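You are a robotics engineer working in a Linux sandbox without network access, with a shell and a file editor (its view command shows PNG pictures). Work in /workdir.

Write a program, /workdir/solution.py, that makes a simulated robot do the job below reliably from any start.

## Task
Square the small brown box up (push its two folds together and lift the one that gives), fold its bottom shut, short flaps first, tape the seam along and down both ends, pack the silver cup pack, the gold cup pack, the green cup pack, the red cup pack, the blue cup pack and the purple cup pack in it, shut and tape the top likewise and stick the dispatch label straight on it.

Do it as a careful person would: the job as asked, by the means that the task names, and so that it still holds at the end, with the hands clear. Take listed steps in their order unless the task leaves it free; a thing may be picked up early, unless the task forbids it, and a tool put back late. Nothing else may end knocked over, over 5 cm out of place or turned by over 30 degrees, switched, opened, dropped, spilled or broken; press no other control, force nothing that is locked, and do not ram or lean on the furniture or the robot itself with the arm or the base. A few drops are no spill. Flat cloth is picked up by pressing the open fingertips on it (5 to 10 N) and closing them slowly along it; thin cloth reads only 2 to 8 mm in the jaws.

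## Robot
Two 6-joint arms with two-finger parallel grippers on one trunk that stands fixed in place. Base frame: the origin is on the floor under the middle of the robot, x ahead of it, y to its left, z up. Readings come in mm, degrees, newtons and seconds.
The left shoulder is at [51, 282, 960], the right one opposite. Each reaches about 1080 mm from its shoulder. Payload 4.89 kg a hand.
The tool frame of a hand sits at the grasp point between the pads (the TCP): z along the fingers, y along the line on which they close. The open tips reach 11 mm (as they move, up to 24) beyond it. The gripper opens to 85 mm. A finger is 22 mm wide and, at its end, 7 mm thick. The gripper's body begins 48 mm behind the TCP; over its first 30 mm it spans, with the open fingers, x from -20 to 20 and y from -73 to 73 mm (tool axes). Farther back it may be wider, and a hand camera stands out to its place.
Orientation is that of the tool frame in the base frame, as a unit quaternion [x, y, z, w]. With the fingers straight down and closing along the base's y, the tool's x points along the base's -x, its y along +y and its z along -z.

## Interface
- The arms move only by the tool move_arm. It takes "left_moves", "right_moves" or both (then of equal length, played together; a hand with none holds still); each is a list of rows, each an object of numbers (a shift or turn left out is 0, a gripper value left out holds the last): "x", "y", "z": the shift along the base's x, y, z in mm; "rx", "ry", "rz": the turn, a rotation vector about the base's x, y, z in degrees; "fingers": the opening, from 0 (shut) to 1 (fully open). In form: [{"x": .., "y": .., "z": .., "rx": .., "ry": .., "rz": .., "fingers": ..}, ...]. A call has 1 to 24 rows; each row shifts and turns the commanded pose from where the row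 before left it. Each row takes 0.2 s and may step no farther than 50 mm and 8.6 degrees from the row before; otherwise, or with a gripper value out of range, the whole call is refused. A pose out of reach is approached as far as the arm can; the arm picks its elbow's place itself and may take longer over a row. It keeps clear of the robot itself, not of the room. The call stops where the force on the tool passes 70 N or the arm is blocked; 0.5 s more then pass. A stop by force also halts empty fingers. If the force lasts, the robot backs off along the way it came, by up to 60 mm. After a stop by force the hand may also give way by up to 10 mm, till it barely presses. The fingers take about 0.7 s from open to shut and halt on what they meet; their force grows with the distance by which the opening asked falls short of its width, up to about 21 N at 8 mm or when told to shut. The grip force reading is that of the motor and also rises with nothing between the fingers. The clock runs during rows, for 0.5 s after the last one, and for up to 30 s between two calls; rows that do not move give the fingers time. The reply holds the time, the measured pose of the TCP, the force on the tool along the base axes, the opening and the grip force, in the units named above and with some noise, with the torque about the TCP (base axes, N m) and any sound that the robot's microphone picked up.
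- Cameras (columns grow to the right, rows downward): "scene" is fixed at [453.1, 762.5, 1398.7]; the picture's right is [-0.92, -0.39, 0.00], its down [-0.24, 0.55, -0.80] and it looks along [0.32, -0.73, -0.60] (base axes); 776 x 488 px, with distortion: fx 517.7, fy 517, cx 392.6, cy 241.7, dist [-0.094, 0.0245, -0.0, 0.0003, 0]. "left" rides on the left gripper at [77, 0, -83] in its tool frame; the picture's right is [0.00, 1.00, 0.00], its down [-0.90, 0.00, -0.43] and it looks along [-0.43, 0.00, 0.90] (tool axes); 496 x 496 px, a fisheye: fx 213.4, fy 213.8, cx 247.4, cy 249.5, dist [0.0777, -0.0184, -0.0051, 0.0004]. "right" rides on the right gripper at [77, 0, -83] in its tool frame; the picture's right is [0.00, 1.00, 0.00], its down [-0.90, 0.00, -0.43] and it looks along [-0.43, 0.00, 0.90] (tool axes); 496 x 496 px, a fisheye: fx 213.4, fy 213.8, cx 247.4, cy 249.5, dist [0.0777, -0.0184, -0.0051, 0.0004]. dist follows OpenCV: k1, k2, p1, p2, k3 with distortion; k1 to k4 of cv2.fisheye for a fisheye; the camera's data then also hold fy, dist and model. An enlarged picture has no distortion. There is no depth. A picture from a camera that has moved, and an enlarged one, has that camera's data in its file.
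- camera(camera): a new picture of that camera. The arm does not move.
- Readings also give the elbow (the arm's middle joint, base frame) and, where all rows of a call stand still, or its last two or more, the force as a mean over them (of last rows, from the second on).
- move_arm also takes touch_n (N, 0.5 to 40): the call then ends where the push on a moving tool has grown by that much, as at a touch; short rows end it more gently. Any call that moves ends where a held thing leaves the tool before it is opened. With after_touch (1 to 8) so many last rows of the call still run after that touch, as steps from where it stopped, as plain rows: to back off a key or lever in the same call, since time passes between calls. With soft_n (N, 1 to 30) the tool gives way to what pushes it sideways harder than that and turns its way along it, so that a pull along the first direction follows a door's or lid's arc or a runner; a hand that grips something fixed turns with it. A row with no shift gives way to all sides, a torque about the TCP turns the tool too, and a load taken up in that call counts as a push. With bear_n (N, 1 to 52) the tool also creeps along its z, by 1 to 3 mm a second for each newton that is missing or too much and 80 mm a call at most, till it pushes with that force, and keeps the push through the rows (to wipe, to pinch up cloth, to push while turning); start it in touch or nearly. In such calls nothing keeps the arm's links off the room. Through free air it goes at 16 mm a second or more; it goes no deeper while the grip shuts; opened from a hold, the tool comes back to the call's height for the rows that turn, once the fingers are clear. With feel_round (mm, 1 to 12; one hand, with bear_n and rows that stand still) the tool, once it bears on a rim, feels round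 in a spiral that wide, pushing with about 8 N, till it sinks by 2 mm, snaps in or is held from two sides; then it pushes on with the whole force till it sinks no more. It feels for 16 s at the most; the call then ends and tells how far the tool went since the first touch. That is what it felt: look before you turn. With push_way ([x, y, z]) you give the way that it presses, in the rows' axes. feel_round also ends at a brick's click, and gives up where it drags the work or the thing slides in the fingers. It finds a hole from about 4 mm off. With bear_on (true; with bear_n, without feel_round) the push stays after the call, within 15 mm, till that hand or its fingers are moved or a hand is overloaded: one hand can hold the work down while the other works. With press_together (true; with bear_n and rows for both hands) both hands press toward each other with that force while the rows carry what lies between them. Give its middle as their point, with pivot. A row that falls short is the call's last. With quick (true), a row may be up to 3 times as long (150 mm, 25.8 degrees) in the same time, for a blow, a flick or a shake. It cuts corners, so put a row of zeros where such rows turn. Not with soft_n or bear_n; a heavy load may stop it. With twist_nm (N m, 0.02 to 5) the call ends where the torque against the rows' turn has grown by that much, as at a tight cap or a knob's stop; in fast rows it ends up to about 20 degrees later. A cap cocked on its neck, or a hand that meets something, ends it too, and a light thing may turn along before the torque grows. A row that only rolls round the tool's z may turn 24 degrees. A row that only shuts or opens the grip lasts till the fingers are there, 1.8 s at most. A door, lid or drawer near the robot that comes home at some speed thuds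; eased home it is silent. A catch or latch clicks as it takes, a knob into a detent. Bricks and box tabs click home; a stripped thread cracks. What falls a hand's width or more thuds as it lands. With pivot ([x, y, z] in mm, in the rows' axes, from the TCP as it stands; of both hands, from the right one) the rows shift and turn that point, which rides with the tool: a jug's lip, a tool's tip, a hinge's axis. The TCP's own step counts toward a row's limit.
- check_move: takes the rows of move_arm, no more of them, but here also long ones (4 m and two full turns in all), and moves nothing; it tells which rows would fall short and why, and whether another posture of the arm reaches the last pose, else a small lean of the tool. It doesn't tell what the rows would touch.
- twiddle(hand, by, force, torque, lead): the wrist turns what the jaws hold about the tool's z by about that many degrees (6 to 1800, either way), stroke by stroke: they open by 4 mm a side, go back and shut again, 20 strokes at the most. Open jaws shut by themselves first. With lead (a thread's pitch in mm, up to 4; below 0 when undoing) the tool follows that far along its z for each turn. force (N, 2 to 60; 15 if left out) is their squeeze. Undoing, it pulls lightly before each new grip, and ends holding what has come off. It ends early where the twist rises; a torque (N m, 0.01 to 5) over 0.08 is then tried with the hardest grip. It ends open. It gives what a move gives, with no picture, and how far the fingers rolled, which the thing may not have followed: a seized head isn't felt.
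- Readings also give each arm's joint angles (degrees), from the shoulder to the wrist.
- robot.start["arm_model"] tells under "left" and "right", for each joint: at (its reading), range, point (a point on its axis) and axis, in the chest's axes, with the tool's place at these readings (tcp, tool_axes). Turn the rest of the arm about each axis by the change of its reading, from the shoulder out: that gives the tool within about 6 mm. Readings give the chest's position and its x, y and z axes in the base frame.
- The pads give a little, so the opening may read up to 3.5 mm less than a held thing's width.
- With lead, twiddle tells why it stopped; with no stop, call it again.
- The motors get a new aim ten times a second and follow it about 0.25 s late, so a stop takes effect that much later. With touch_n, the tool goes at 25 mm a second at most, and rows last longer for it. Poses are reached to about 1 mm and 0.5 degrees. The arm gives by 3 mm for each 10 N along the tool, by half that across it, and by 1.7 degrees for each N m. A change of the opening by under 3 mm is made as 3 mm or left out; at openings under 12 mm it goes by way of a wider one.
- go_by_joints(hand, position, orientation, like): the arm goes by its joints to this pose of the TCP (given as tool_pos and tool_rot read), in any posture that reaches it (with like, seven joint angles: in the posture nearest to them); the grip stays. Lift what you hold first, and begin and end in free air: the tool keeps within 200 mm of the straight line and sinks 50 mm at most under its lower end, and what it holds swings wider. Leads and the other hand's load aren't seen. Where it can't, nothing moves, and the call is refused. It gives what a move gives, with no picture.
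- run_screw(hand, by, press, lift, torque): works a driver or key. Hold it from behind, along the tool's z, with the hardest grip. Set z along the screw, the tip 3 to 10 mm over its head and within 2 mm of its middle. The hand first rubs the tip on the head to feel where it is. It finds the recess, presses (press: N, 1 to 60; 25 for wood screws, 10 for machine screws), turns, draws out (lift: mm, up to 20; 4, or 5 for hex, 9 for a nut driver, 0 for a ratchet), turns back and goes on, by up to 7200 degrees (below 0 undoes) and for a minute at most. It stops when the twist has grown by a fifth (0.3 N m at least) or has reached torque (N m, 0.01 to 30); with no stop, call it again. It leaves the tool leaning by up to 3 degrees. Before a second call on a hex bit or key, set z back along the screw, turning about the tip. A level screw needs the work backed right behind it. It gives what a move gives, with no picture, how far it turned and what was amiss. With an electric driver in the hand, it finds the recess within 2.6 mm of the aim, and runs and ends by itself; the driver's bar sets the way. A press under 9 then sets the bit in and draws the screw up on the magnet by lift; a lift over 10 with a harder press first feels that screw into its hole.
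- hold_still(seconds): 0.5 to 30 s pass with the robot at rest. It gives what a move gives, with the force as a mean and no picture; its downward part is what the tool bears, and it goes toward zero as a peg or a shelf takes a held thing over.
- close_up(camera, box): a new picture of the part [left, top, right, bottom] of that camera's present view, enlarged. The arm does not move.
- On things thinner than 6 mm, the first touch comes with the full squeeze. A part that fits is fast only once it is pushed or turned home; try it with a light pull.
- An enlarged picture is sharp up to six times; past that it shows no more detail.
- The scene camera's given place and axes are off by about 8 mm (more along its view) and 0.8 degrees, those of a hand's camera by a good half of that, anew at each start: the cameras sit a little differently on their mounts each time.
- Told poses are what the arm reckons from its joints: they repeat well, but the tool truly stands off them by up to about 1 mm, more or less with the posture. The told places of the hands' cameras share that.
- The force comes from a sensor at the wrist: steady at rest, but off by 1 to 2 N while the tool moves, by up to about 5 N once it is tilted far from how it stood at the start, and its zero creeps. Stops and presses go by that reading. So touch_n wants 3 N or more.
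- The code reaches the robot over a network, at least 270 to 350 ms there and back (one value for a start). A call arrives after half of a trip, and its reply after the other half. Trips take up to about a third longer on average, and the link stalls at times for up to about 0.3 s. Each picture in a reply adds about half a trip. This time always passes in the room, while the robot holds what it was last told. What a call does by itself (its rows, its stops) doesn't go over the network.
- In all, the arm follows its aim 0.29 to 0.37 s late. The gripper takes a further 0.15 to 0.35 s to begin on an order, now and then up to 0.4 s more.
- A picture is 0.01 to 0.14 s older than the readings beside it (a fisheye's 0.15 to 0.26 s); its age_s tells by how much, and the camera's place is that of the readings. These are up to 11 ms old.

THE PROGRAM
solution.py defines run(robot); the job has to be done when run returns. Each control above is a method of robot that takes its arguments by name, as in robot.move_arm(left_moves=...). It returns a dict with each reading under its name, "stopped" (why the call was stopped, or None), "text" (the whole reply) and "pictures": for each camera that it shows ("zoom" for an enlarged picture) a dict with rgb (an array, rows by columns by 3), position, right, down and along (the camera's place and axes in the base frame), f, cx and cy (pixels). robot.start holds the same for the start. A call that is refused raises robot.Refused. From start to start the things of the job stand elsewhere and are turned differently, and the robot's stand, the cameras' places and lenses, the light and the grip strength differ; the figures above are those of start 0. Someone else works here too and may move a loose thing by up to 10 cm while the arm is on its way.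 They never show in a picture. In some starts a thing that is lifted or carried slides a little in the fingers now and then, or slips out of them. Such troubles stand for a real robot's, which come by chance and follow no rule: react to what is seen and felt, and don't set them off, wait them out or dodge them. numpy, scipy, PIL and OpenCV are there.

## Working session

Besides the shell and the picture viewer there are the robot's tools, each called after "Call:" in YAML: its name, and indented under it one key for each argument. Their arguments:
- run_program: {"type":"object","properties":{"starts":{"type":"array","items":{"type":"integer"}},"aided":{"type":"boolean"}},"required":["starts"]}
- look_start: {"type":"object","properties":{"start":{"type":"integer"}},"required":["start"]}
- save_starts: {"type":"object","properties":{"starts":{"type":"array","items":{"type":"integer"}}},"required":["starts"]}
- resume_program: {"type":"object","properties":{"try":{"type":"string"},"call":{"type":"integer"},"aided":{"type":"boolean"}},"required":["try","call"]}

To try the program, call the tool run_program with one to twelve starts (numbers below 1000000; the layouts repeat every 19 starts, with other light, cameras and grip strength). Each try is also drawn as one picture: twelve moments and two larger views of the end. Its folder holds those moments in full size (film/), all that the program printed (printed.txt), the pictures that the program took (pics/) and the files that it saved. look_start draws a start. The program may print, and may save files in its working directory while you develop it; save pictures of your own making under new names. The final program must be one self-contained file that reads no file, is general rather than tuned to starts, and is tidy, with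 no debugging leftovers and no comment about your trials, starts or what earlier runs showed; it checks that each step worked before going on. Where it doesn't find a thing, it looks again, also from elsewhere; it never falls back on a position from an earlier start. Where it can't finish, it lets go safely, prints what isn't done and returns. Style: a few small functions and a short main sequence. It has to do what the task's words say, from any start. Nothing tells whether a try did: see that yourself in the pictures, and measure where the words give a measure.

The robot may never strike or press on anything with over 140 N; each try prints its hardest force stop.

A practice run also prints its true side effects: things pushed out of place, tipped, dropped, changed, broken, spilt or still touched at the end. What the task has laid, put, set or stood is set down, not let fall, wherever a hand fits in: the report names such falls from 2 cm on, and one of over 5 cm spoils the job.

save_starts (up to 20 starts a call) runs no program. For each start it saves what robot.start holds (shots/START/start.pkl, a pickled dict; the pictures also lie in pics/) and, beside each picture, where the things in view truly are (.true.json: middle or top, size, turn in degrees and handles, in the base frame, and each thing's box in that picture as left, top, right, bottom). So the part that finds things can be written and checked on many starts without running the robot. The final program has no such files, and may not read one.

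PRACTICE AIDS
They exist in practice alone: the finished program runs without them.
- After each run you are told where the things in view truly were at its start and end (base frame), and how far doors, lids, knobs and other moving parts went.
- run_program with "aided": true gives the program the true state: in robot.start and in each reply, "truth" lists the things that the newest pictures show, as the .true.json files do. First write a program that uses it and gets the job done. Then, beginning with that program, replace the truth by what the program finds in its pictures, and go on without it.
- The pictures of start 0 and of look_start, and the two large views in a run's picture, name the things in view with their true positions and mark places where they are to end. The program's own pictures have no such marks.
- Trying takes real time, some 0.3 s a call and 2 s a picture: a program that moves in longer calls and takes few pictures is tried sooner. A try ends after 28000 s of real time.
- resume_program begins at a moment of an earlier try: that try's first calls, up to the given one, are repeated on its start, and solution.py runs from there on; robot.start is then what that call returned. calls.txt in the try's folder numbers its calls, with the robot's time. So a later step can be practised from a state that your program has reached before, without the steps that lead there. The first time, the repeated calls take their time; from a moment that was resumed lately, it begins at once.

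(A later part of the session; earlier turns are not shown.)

View /tmp/m.png

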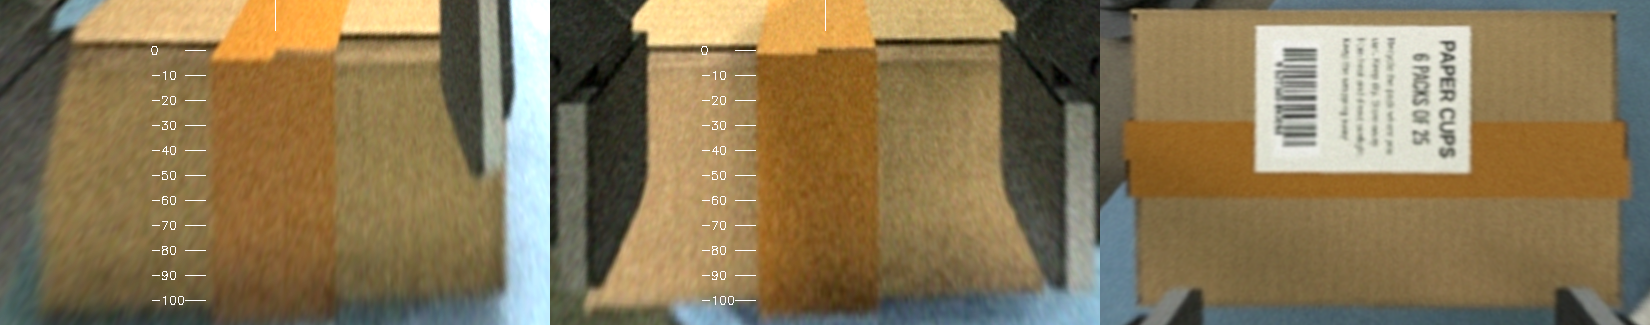

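```bash
cd /workdir; ls; ls dev dev/old; wc -l dev/*.py
```

```text
dev
pics
runs
shots
solution.py
start0
dev:
a_base.py
b_aid.py
b_eyes.py
build.py
c_find.py
d_steps.py
dry.py
dry_stray.py
e_main.py
ends.py
exp.py
insp.py
kin.py
last.sh
lay.py
mk.sh
mock.py
mont.py
old
pic.py
py
steps.sh
stocks.py
strays.py
tv.py
vis.py

dev/old:
a_base.py
a_base_050.py
b_aid.py
b_eyes_050.py
c_find_050.py
c_steps.py
col.py
d_steps_049.py
drops.py
e1.py
e10.py
e11.py
e12.py
e13.py
e14.py
e2.py
e3.py
e4.py
e5.py
e6.py
e7.py
e8.py
e9.py
inject.py
lib0.py
lib1.py
m1.py
m10.py
m11.py
m12.py
m13.py
m14.py
m2.py
m3.py
m4.py
m5.py
m6.py
m7.py
m8.py
m9.py
scan_gun.py
t1.py
t2.py
t3.py
t4.py
t5.py
  268 dev/a_base.py
   66 dev/b_aid.py
  233 dev/b_eyes.py
   17 dev/build.py
  124 dev/c_find.py
  747 dev/d_steps.py
   57 dev/dry.py
   40 dev/dry_stray.py
   33 dev/e_main.py
   15 dev/ends.py
   11 dev/exp.py
    4 dev/insp.py
   39 dev/kin.py
   15 dev/lay.py
   66 dev/mock.py
   16 dev/mont.py
   10 dev/pic.py
   22 dev/stocks.py
   10 dev/strays.py
   34 dev/tv.py
   47 dev/vis.py
 1874 total
```

```bash
cd /workdir/dev; cat a_base.py
```

```text
"""Squares up a flat carton, tapes its bottom, packs six cup packs, tapes its top and labels it."""
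import re
from contextlib import suppress
from functools import partial
from itertools import product

import cv2
import numpy as np
from scipy.optimize import least_squares
from scipy.spatial.transform import Rotation

# Lengths are in mm, angles in degrees. A pose is (TCP position, tool axes, finger opening).
TABLE = 740.0
HALF_LONG, HALF_WIDE, WALL, FLAP, CARD = 130.0, 90.0, 101.0, 90.0, 3.6
CUP_WIDE, CUP_HIGH = 52.0, 68.0
HANDS = ("left", "right")
SHOULDER = {"left": np.array([60, 420, 960]), "right": np.array([60, -420, 960])}
X, Y, UP = np.eye(3)


class Trouble(Exception):
    """A step did not work."""


def require(condition, what):
    if not condition:
        raise Trouble(what)


# ---------------------------------------------------------------- geometry

def vec(*values):
    return np.array(values, float)


def unit(v):
    return v / np.linalg.norm(v, axis=-1, keepdims=True)


def sin(angle):
    return np.sin(np.radians(angle))


def cos(angle):
    return np.cos(np.radians(angle))


def wrap(angle, period=360):
    return (angle + period / 2) % period - period / 2


def heading(azimuth):
    return vec(cos(azimuth), sin(azimuth), 0)


def turn(axis, angle):
    return Rotation.from_rotvec(unit(axis) * angle, degrees=True).as_matrix()


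def axes(z, x):
    """The frame with this z and with its x as near to the given one as can be."""
    z = unit(z)
    x = unit(x - z * (x @ z))
    return np.column_stack([x, np.cross(z, x), z])


def hand(camera, toward=0, lean=0):
    """Fingers down, the camera at one azimuth, the wrist leaning toward another."""
    return turn(heading(toward + 90), lean) @ axes(-UP, heading(camera))


def to_shoulder(side, pose):
    """From the wrist to the point that the arm swings about."""
    return SHOULDER[side] - (pose[0] - 242 * pose[1][:, 2])


def overreach(side, pose):
    return max(0.0, np.linalg.norm(to_shoulder(side, pose)) - 908)


def within_reach(side, pose):
    return shifted(pose, unit(to_shoulder(side, pose) * (1, 1, 0)) * overreach(side, pose))


def reaching(side, point, camera):
    """Fingers down, the wrist leaning toward the shoulder where the point is far from it."""
    upright = (point + 50 * UP, hand(camera))
    dx, dy, _ = to_shoulder(side, upright)
    return hand(camera, np.degrees(np.arctan2(dy, dx)), min(30, overreach(side, upright) / 3))


def facing(point, target, camera, opening=1.0):
    """The pose at the point with the fingers toward the target, which the hand's camera then sees well."""
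    return point, axes(target - point, heading(camera)), opening


def finger_reach(opening):
    return 11 + 13 * np.sqrt(1 - opening ** 2)


def tip_at(point, R, opening, edge=0):
    """The pose with the fingertips at the point, or with their edge at tool x = edge."""
    return point - R @ vec(edge, 0, finger_reach(opening)), R, opening


def tip_on(point, normal, R, opening):
    """The pose whose fingertips just rest on a plane."""
    rise = 11 * abs(R[:, 0] @ normal) + (7 + 42.5 * opening) * abs(R[:, 1] @ normal)
    return tip_at(point + normal * rise, R, opening)


def shifted(pose, by):
    return (pose[0] + by, *pose[1:])


def raised(pose, height):
    return shifted(pose, UP * height)


def at_height(pose, z):
    return raised(pose, z - pose[0][2])


def withdrawn(pose, distance):
    return shifted(pose, -pose[1][:, 2] * distance)


def opened(pose, opening):
    return pose[0], pose[1], opening


class Place:
    """A level frame: u along its yaw, n to the left of that, z up."""

    def __init__(self, x, y, z, yaw):
        self.origin, self.yaw = vec(x, y, z), yaw
        self.R = turn(UP, yaw)
        self.u, self.n = self.R[:, 0], self.R[:, 1]

    def at(self, u=0, n=0, z=0):
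        return self.origin + self.R @ vec(u, n, z)

    def hand(self, camera, toward=0, lean=0):
        return hand(self.yaw + camera, self.yaw + toward, lean)

    def toward(self, other, share):
        return Place(*(self.origin + share * (other.origin - self.origin)), self.yaw + share * (other.yaw - self.yaw))

    def near(self, other, distance, angle):
        return np.linalg.norm((self.origin - other.origin)[:2]) < distance and abs(self.yaw - other.yaw) < angle

    def discs(self, spots):
        """From (u, n, radius) to (x, y, radius)."""
        return np.array([(*self.at(u, n)[:2], radius) for u, n, radius in spots])

    def outside(self, half_u, half_n, points):
        """How far the points lie outside a rectangle round this place; below zero within it."""
        out = abs((points[..., :2] - self.origin[:2]) @ self.R[:2, :2]) - (half_u, half_n)
        return np.linalg.norm(np.maximum(out, 0), axis=-1) + np.minimum(out.max(-1), 0)

    def gap(self, half_u, half_n, discs):
        """The room between that rectangle and the nearest of the discs."""
        return (self.outside(half_u, half_n, discs) - discs[:, 2]).min()


# ---------------------------------------------------------------- motion

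WORK_AREA = vec(705, 170, 860)
HOME = {"left": facing(vec(600, 400, 1100), WORK_AREA, 165), "right": facing(vec(570, -90, 1100), WORK_AREA, 200)}


class Arms:
    """Moves the two hands through lists of poses, keeps the latest readings and takes pictures."""

    def __init__(self, robot):
        self.robot, self.reply = robot, robot.start
        self.aim = {h: self.pose(h) for h in HANDS}
        self.heard, self.holds = [], dict.fromkeys(HANDS, False)
        self.mount = {h: np.zeros(6) for h in HANDS}
        self.cast = {h: np.zeros(2) for h in HANDS}

    def read(self, side, name):
        return np.array(self.reply[f"{side}_{name}"], float)

    def pose(self, side):
        return (self.read(side, "tool_pos"), Rotation.from_quat(self.read(side, "tool_rot")).as_matrix(),
                float(np.clip(self.width(side) / 85, 0, 1)))

    def width(self, side):
        return float(self.read(side, "gripper_width"))

    def force(self, side):
        return self.read(side, "contact_force")

    def rest(self, seconds=0.5):
        self.reply = self.robot.hold_still(seconds=seconds)

    def views(self, *sides):
        """Pictures from hands at rest in free air, whose aim is set right at the same time."""
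        self.rest()
        self.aim.update({h: opened(self.pose(h), self.aim[h][2]) for h in sides})
        return [View(self.robot.camera(camera=h)["pictures"][h], h, self.mount[h], self.cast[h]) for h in sides]

    def grip(self, opening, *sides):
        self.reply = self.robot.move_arm(**{f"{h}_moves": [{"fingers": float(opening)}] for h in sides})
        self.holds.update({h: opening < self.aim[h][2] for h in sides})
        self.aim.update({h: opened(self.aim[h], opening) for h in sides})

    def _steps(self, ways, step, swing):
        """Cuts the ways into poses that lie one row apart."""
        last, steps = {h: self.aim[h] for h in ways}, []
        for i in range(max(map(len, ways.values()))):
            goal = {h: way[min(i, len(way) - 1)] for h, way in ways.items()}
            shift = {h: goal[h][0] - last[h][0] for h in ways}
            spin = {h: Rotation.from_matrix(goal[h][1] @ last[h][1].T).as_rotvec() for h in ways}
            size = max(max(np.linalg.norm(shift[h]) / step, np.degrees(np.linalg.norm(spin[h])) / swing) for h in ways)
            for s in np.linspace(0, 1, max(1, int(np.ceil(size - 1e-6))) + 1)[1:]:
                steps.append({h: (last[h][0] + s * shift[h], Rotation.from_rotvec(s * spin[h]).as_matrix() @ last[h][1],
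                                  goal[h][2]) for h in ways})
            last = goal
        return steps

    def _rows(self, side, poses):
        rows = []
        for a, b in zip([self.aim[side]] + poses, poses):
            change = np.r_[b[0] - a[0], Rotation.from_matrix(b[1] @ a[1].T).as_rotvec(degrees=True)]
            rows.append(dict(zip(("x", "y", "z", "rx", "ry", "rz"), map(float, change)), fingers=float(b[2])))
        return rows

    def move(self, step=40, swing=8, touch=None, lost=None, **ways):
        """Follows the ways (left=[pose, ...], right=[...]) and tells whether that ended early.

        It does at a touch (N), and where the robot reports that its load is gone and lost() confirms that."""
        options = {"touch_n": touch} if touch else {}
        steps = self._steps(ways, step, swing)
        while steps:
            batch = steps[:int(np.ceil(len(steps) / np.ceil(len(steps) / 24)))]
            rows = {f"{h}_moves": self._rows(h, [s[h] for s in batch]) for h in ways}
            self.reply = self.robot.move_arm(**rows, **options)
            self.heard += re.findall(r"\w+", self.reply["text"].partition("heard:")[2].partition("\n")[0])
            why = self.reply["stopped"]
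            require("out of reach" not in self.reply["text"], "a pose is out of reach")
            if not why:
                self.aim.update(batch[-1])
                steps = steps[len(batch):]
                continue
            self.aim.update({h: opened(self.pose(h), batch[0][h][2]) for h in ways})
            if "as much as was asked" in why:
                return True
            require("left the tool" in why, why)
            if lost and lost():
                return True
            done = int(why.split("row")[1].split()[0].strip(":"))
            rest = steps[min(done, len(batch)) - 1:]
            steps = self._steps({h: [s[h] for s in rest] for h in ways}, step * 1.1 if step < 40 else step, swing)
        return False

    def both(self, *pairs, sides=HANDS, **how):
        """Like move, through poses that are given as {"left": pose, "right": pose}."""
        return self.move(**{h: [pair[h] for pair in pairs] for h in sides}, **how)

    def rise(self, height, *sides):
        self.move(**{h: [raised(self.aim[h], height)] for h in sides})

    def home(self, *sides, back=0):
        """Straight up, then to where the hands overlook the work."""
        over = {h: within_reach(h, at_height(self.aim[h], max(1040, self.aim[h][0][2]))) for h in sides}
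        self.move(**{h: [over[h], shifted(HOME[h], vec(-back, 0, back))] for h in sides})
```

```bash
cd /workdir/dev; cat b_eyes.py c_find.py
```

```text
# ---------------------------------------------------------------- seeing

CARD_TINT = vec(0.17, -0.38)


class View:
    """A hand camera's picture. Its tint is the logarithm of red and of blue over green."""

    def __init__(self, picture, side, mount, cast):
        self.picture, self.side, self.mount = picture, side, mount
        logs = np.log(cv2.GaussianBlur(np.asarray(picture["rgb"], np.float32), (0, 0), 0.7) + 8)
        self.light = logs.mean(2)
        self.tint = logs[..., ::2] - logs[..., 1:2] - cast.astype(np.float32)
        rows, columns = np.indices(self.light.shape)
        self.clear = (np.hypot(rows - picture["cy"], columns - picture["cx"]) < 240) & (rows < 385)

    def channel(self, colour):
        """Above zero where the picture has that colour."""
        red, blue = self.tint[..., 0], self.tint[..., 1]
        if colour == "white":
            return (self.light - np.maximum(cv2.dilate(self.light, np.ones((31, 31))), 4.7) + 0.3) / 2
        return {"brown": red - blue - 0.38, "red": red + blue / 2 - 0.35}[colour]

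    def local(self, points, mount=None):
        """From the base frame to the camera's, with the error of its mount (shift, turn) taken out."""
        mount = self.mount if mount is None else mount
        told = np.array([self.picture[k] for k in ("right", "down", "along")])
        return ((points - self.picture["position"]) @ told.T - mount[:3]) @ Rotation.from_rotvec(mount[3:], degrees=True).as_matrix()

    def pixels(self, local):
        p, off = self.picture, np.hypot(local[..., 0], local[..., 1]) + 1e-9
        angle = np.arctan2(off, local[..., 2])
        scale = angle * np.polyval([*p["dist"][::-1], 1], angle ** 2) / off
        return local[..., :2] * scale[..., None] * vec(p["f"], p["fy"]) + vec(p["cx"], p["cy"])

    def sample(self, image, pixels):
        """The image at these pixels; NaN where the camera does not see."""
        image = np.where(self.clear.reshape(*self.clear.shape, *[1] * (image.ndim - 2)), image, np.nan)
        return cv2.remap(image.astype(np.float32), pixels.astype(np.float32), None, cv2.INTER_LINEAR, borderValue=[np.nan] * 4)

    def outline(self, corners):
        """Points round the outline of a convex solid, as blends of its corners, with the outward ways in the picture."""
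        flat = corners @ axes(corners.mean(0), X)
        ring = cv2.convexHull((flat[:, :2] / flat[:, 2:]).astype(np.float32), returnPoints=False)[:, 0]
        ends, blends, onward = np.eye(len(corners)), [], []
        for a, b in zip(ring, np.roll(ring, -1)):
            count = max(1, int(np.linalg.norm(self.pixels(corners[a]) - self.pixels(corners[b])) / 4))
            mixes = [(count - i - 0.5) * ends[a] + (i + 0.5) * ends[b] for i in range(count)] / np.linalg.norm(corners, axis=1)
            blends += list(mixes / mixes.sum(1, keepdims=True))
            onward += [unit(corners[b] - corners[a])] * count
        points = np.array(blends) @ corners
        along = unit(self.pixels(points + onward) - self.pixels(points))
        return np.array(blends), np.column_stack([along[:, 1], -along[:, 0]])

    def border(self, corners, colour, reach):
        """Where the colour ends within reach (pixels) of the outline, and how much of the outline is in view."""
        blends, outward = self.outline(corners)
        start, offsets = self.pixels(blends @ corners), np.arange(-reach - 3, reach + 3.1, 0.5)
        lines = self.sample(self.channel(colour), start[:, None] + offsets[:, None] * outward[:, None])
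        inside = np.clip(0.5 + 8 * lines, 0, 1)
        fall = np.nan_to_num((lines[:, 4:-8] - lines[:, 8:-4]) * inside[:, :-12] * (1 - inside[:, 12:]))
        fall = np.maximum(fall, 0) * (1 - 0.5 * (offsets[6:-6] / reach) ** 2)
        peak = np.maximum(fall - 0.7 * fall.max(1, keepdims=True), 1e-9)
        peak *= abs(offsets[6:-6] - offsets[6:-6][fall.argmax(1), None]) < 2
        offset, found = peak @ offsets[6:-6] / peak.sum(1), fall.max(1) > 0.04
        seen = np.isfinite(lines[:, len(offsets) // 2]).sum()
        return blends[found], (start + offset[:, None] * outward)[found], outward[found], seen


def fit(views, model, start, spread, colour, reaches=(30, 20, 12, 6, 3, 3)):
    """Varies the values till the solids of model(view, values) fill the colour's patch in all views.

    Gives the values and the share of the outline that lies on the patch's border."""
    start, spread, values = vec(*start), vec(*spread), vec(*start)
    for reach in reaches:
        borders = [[v.border(solid, colour, reach) for solid in model(v, values)] for v in views]

        def misses(trial):
            return np.concatenate([((v.pixels(blends @ solid) - pixels) * outward).sum(1)
                                   for v, found in zip(views, borders)
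                                   for solid, (blends, pixels, outward, _) in zip(model(v, trial), found)])

        def costs(trial):
            miss = misses(trial) / (reach / 4)
            return np.r_[np.sign(miss) * np.sqrt(np.log1p(miss ** 2)) / 2, (trial - start) / spread]

        values = least_squares(costs, values, x_scale=spread, max_nfev=15).x
    seen = sum(border[3] for found in borders for border in found)
    return values, (abs(misses(values)) < 2).sum() / max(seen, 30)


def level_grid(middle, half, step):
    """Points on the level plane through the middle: x grows with the column, y with the row."""
    xs, ys = np.meshgrid(*[np.arange(-h, h + 1, step) for h in half])
    return middle + np.dstack([xs, ys, 0 * xs])


def placed(solid, x, y, z, yaw):
    return solid @ turn(UP, yaw).T + vec(x, y, z)


def search(view, solids, colour, middle, half, yaws, step=4):
    """The (x, y, yaw) near the middle at which the solids, seen from above, best match a patch of the colour."""
    size = int(np.abs(np.vstack(solids)[:, :2]).max() * 1.25 / step) + 6
    grid = level_grid(middle + np.vstack(solids)[:, 2].max() * UP, np.add(half, size * step), step)
    patch = view.sample(view.channel(colour), view.pixels(view.local(grid)))
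    patch, best = np.nan_to_num(np.clip(8 * patch, -1, 1)), []
    for yaw in yaws:
        shape = np.zeros((2 * size + 1, 2 * size + 1), np.float32)
        for solid in solids:
            cv2.fillConvexPoly(shape, cv2.convexHull(np.int32(placed(solid, 0, 0, 0, yaw)[:, :2] / step + size + 0.5)), 1)
        band = cv2.dilate(shape, np.ones((9, 9))) - shape
        match = cv2.matchTemplate(patch, shape / shape.sum() - band / band.sum(), cv2.TM_CCORR)
        row, column = np.unravel_index(match.argmax(), match.shape)
        best.append((match.max(), *grid[row + size, column + size, :2], yaw))
    return max(best)[1:]


def locate(views, solids, colour, guess, half, swing, least=0.6):
    """The place of a thing that lies within half (x, y) and swing (yaw) of the guess, or None."""
    z = guess.origin[2]
    rough = search(views[0], solids, colour, guess.origin, half, guess.yaw + np.arange(-swing, swing + 1, 5))
    (x, y, yaw), share = fit(views, lambda v, q: [v.local(placed(s, q[0], q[1], z, q[2])) for s in solids],
                             rough, (50, 50, 20), colour, (12, 6, 3, 3))
    log("   locate", colour, vec(x, y, yaw), round(share, 2))  # dev
    return Place(x, y, z, yaw) if share > least else None


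def block(us, ns, zs):
    return np.array([(u, n, z) for u in us for n in ns for z in zs], float)


def rounded_block(low, high, radius):
    insets = [(0, 1, 1), (1, 0, 1), (1, 1, 0), (0.3, 0.3, 1), (0.3, 1, 0.3), (1, 0.3, 0.3)]
    return np.vstack([block(*zip(low + radius * vec(*inset), high - radius * vec(*inset))) for inset in insets])


FLAT_BOX = np.vstack([block([-218], [-141.5, 141.5], [0, 14]), block([218], [-141.5, 141.5], [0, 4])])
HANDLE = rounded_block(vec(-59, -10.7, -18), vec(72.5, 10.7, 15), 5)
HUB = np.array([vec(130.3, 26.8, 23) + 36.7 * heading(a) for a in range(0, 360, 15)])
LABEL = block([-59.5, 59.5], [-46.5, 46.5], [-2])


def lying_shape(wall_angle):
    bottom = block([-HALF_LONG - 2, HALF_LONG + 2], [-141, 141], [0])
    return np.vstack([bottom, bottom + vec(-180 * cos(wall_angle), 0, 180 * sin(wall_angle) + 2 * CARD)])


def standing_shape(height):
    return block([-HALF_LONG - 2, HALF_LONG + 2], [-HALF_WIDE - CARD, HALF_WIDE + CARD], [0, height])


def locate_box(views, shape, guess, size):
    """The place of the box with this shape near the guess, and the size that fits it, or (None, None)."""
    for shift in (0, 0), (70, 0), (-70, 0), (0, 70), (0, -70):
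        start = (*(guess.origin[:2] + shift), guess.yaw, size)
        (x, y, yaw, seen), share = fit(views, lambda v, q: [v.local(placed(shape(q[3]), q[0], q[1], TABLE, q[2]))],
                                       start, (50, 50, 20, 30), "brown")
        log("   box", shape.__name__, vec(x, y, yaw, seen), round(share, 2))  # dev
        if share > 0.5:
            return Place(x, y, guess.origin[2], yaw), seen
    return None, None


CUP_TINTS = {"silver": (-0.09, -0.12), "gold": (0.07, -0.44), "green": (-0.33, -0.37),
             "red": (0.36, -0.16), "blue": (-0.21, 0.15), "purple": (0.10, 0.19)}
RIM_HIGH = 63
# A cup pack's outline from above, as (x, y, azimuth that it faces there): standing, and lying with its rim toward x.
STANDING = [(25 * cos(a), 25 * sin(a), a) for a in range(0, 360, 10)]
LYING = ([(x, y, 90) for x in range(-18, 31, 6) for y in (-26, 26)] + [(34, y, 0) for y in range(-18, 19, 9)]
         + [(-34, y, 0) for y in (-10, 0, 10)] + [(-28, 21, 130), (-25, 23.5, 130), (-28, -21, 50), (-25, -23.5, 50)])


def edges_on(view, grid):
    """For every ten degrees of azimuth, how clearly the points of a level 1 mm grid lie on an edge that faces there."""
    top = view.sample(np.dstack([3 * view.tint, view.light]), view.pixels(view.local(grid)))
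    slopes = [np.nan_to_num(cv2.Sobel(cv2.GaussianBlur(top, (0, 0), 1), -1, *way) / 8) for way in ((1, 0), (0, 1))]
    steep = [np.linalg.norm(float(cos(a)) * slopes[0] + float(sin(a)) * slopes[1], axis=2) for a in range(0, 180, 10)]
    return [np.tanh((steep[i] - steep[i - 9]) / 0.05) for i in range(18)]


def outline_shown(edges, outline, yaw=0):
    """How much of the outline shows round each point of the grid."""
    offsets = placed(np.array(outline), 0, 0, yaw, yaw)
    return np.mean([cv2.warpAffine(edges[round(way / 10) % 18], np.array([[1, 0, -x], [0, 1, -y]]), edges[0].shape[::-1])
                    for x, y, way in offsets], 0)


def peak(scores, grid):
    return scores.max(), grid[np.unravel_index(scores.argmax(), scores.shape)]


def rim_shown(view, foot, within):
    """How well a pack is seen to stand within so many mm of the foot."""
    grid = level_grid(foot + RIM_HIGH * UP, (30 + within, 30 + within), 1)
    return outline_shown(edges_on(view, grid), STANDING)[30:-30, 30:-30].max()


def locate_cups(views, colours, middle=vec(770, -130, TABLE), half=(270, 230)):
    """The feet of those upright cup packs that stand on the middle's level, within half (x, y) of it."""
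    grid, feet = level_grid(middle + RIM_HIGH * UP, np.add(half, 30), 1), {}
    disc = cv2.circle(np.zeros((45, 45), np.float32), (22, 22), 22, 1, -1)
    rims = [outline_shown(edges_on(v, grid), STANDING) for v in views]
    tints = [cv2.filter2D(np.nan_to_num(v.sample(v.tint, v.pixels(v.local(grid)))), -1, disc / disc.sum()) for v in views]
    for colour in colours:
        score, top = peak(np.max(rims - 3 * np.linalg.norm(np.subtract(tints, CUP_TINTS[colour]), axis=3), 0), grid)
        log("   cup", colour, top, round(score, 2))  # dev
        if score > 0.45:
            feet[colour] = top - RIM_HIGH * UP
    return feet


class Stray(Place):
    """The middle of a pack that has fallen. It lies with its rim toward the yaw, or stands on either end."""

    def __init__(self, x, y, floor, yaw, lies, score):
        super().__init__(x, y, floor + (CUP_WIDE if lies else CUP_HIGH) / 2, yaw)
        self.floor, self.lies, self.score = floor, lies, score


def locate_stray(views, middle, half, room):
    """What looks most like a pack of any colour on the middle's level, where room(points) allows for one."""
    found = []
    for outline, height, yaws in ((LYING, CUP_WIDE / 2, range(0, 360, 10)), (STANDING, RIM_HIGH - 4, [0])):
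        grid = level_grid(middle + height * UP, np.add(half, 40), 1)
        edges, free = [edges_on(view, grid) for view in views], room(grid) > 16
        for yaw in yaws:
            shown = np.sort([outline_shown(e, outline, yaw) for e in edges], 0)[-2:].mean(0)
            score, (x, y, _) = peak(shown * free, grid)
            found.append(Stray(x, y, middle[2], yaw, outline is LYING, score))
    return max(found, key=lambda stray: stray.score)


# ---------------------------------------------------------------- finding the things

FLAT_AREA, GUN_AREA, LABEL_AREA = Place(750, 200, TABLE, 90), Place(720, 590, TABLE + 29, -10), Place(1000, -120, TABLE + 75, 0)
GUN_LOOKS = [facing(vec(*at), vec(790, 570, TABLE), camera)
             for *at, camera in ((690, 560, 1040, 180), (650, 660, 1080, 200), (720, 460, 1080, 150))]
LABEL_LOOKS = [facing(vec(*at), LABEL_AREA.origin, camera)
               for *at, camera in ((830, -140, 1000, 180), (780, -220, 1040, 220), (780, -60, 1040, 160))]
CUP_LOOKS = [facing(vec(*at), vec(x, -150, TABLE), camera)
             for *at, x, camera in ((700, -160, 1030, 760, 200), (820, -170, 1020, 900, 180), (740, -200, 1030, 790, 270))]
FLAT_LOOKS = {side: [facing(vec(*at), FLAT_AREA.origin, camera) for *at, camera in looks] for side, looks in (
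    ("left", ((740, 300, 1030, 90), (680, 260, 1030, 180), (760, 220, 1030, 270))),
    ("right", ((660, -20, 1020, 120), (620, 20, 1020, 210), (640, 80, 1020, 300))))}


def look_from(arms, side, poses):
    for pose in poses:
        arms.move(**{side: [pose]})
        yield arms.views(side)[0]


def calibrate(arms):
    """Sees the flat box from all round with each hand, and so learns how the cameras sit and how they tint."""
    for _ in range(3):
        arms.home(*HANDS)
        views = list(look_from(arms, "right", FLAT_LOOKS["right"]))
        arms.home("right")
        views += look_from(arms, "left", FLAT_LOOKS["left"])
        arms.home("left")
        rough = search(views[4], [FLAT_BOX], "brown", FLAT_AREA.origin, (170, 220), range(50, 131, 5))
        found, share = fit(views, lambda v, q: [v.local(placed(FLAT_BOX, q[0], q[1], TABLE, q[2]),
                                                        q[3:9] if v.side == "left" else q[9:])],
                           (*rough, *[0] * 12), (100, 100, 30) + (4, 4, 4, 0.4, 0.4, 0.4) * 2, "brown")
        log("   calibrated", found, round(share, 2))  # dev
        if share > 0.75:
            break
    require(share > 0.75, "the flat box is not to be seen")
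    card = level_grid(vec(*found[:2], TABLE + 8), (110, 110), 10)
    for side, mount, own in (("left", found[3:9], views[3:]), ("right", found[9:], views[:3])):
        arms.mount[side] = mount
        arms.cast[side] = np.nanmedian([v.sample(v.tint, v.pixels(v.local(card))) for v in own], (0, 1, 2)) - CARD_TINT


def find_thing(arms, side, looks, name, *how):
    for view in look_from(arms, side, looks):
        place = locate([view], *how)
        if place:
            return place
    raise Trouble(f"the {name} is not to be seen")


def find_flat_box(arms):
    return find_thing(arms, "left", [FLAT_LOOKS["left"][1], HOME["left"]], "flat box",
                      [FLAT_BOX], "brown", FLAT_AREA, (170, 220), 40)


def find_gun(arms):
    return find_thing(arms, "left", GUN_LOOKS, "tape gun", [HANDLE, HUB], "red", GUN_AREA, (200, 220), 60)


def find_label(arms):
    return find_thing(arms, "right", LABEL_LOOKS, "label", [LABEL], "white", LABEL_AREA, (130, 170), 50)


def find_box(arms, shape, guess, size, sides=HANDS):
    """Looks from the hands' waiting places and, failing that, from farther off."""
    for back in (0, 70):
        arms.home(*sides, back=back)
        box, seen = locate_box(arms.views(*sides), shape, guess, size)
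        truth(arms, "box")  # dev
        if box:
            break
    return box, seen


def find_standing_box(arms, guess, top, trouble, sides=HANDS):
    """The box, which has to reach up to top above its flaps' hinges."""
    height = guess.origin[2] - TABLE + top
    box, seen = find_box(arms, standing_shape, guess, height, sides)
    require(box and abs(seen - height) < 12, trouble)
    return box


class Bench:
    """Where the things are."""

    def __init__(self, arms):
        calibrate(arms)
        self.gun, self.label = find_gun(arms), find_label(arms)
        self.box, self.wall_angle, self.cups, self.packed, self.strays = None, None, {}, {}, []
        self.look_at_cups(arms)

    def look_at_cups(self, arms):
        """Someone may have moved one since the last look."""
        for height in (0, 50):
            seen = locate_cups(list(look_from(arms, "right", [raised(pose, height) for pose in CUP_LOOKS])), CUP_TINTS)
            self.cups.update(seen)
            if len(seen) == len(CUP_TINTS):
                break
        arms.home("right")

    def things(self):
        """Discs that cover the tape gun, the label's feeder and the cup packs."""
        gun = [(u, 0, 18) for u in (-45, -15, 15, 45)] + [(80, 10, 30), (129, 25, 58), (190, -15, 30), (235, -32, 18)]
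        feeder = [(u, n, 38) for u in (-3, 57) for n in (-30, 30)]
        cups = [(*foot[:2], CUP_WIDE / 2) for foot in (*self.cups.values(), *self.packed.values())]
        strays = [stray.discs([(-8, 0, 27), (12, 0, 29)]) for stray in self.strays]
        return np.vstack([self.gun.discs(gun), self.label.discs(feeder), *cups, *strays])

    def in_box(self, point):
        return self.box.outside(HALF_LONG, HALF_WIDE, point) < 0

    def room(self, points, in_box=False):
        """The level room round points in the open box or beside it."""
        walls = self.box.outside(HALF_LONG + 2, HALF_WIDE + 2, points) * (-1 if in_box else 1) - 2
        things = np.min([np.linalg.norm(points[..., :2] - (x, y), axis=-1) - radius for x, y, radius in self.things()], 0)
        heights = points[..., 2] - TABLE
        return np.minimum(np.where(heights < WALL + FLAP + 10, walls, 99), np.where(heights < CUP_HIGH + 10, things, 99))

    def room_for_box(self, x, y, z, yaw, margin):
        """That place, or as far to the left of it as the cup packs make it necessary."""
        places = [Place(x, y + shift, z, yaw) for shift in range(0, 61, 5)]
        return max(places, key=lambda place: min(margin, place.gap(HALF_LONG + CARD, HALF_WIDE + CARD, self.things())))
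```

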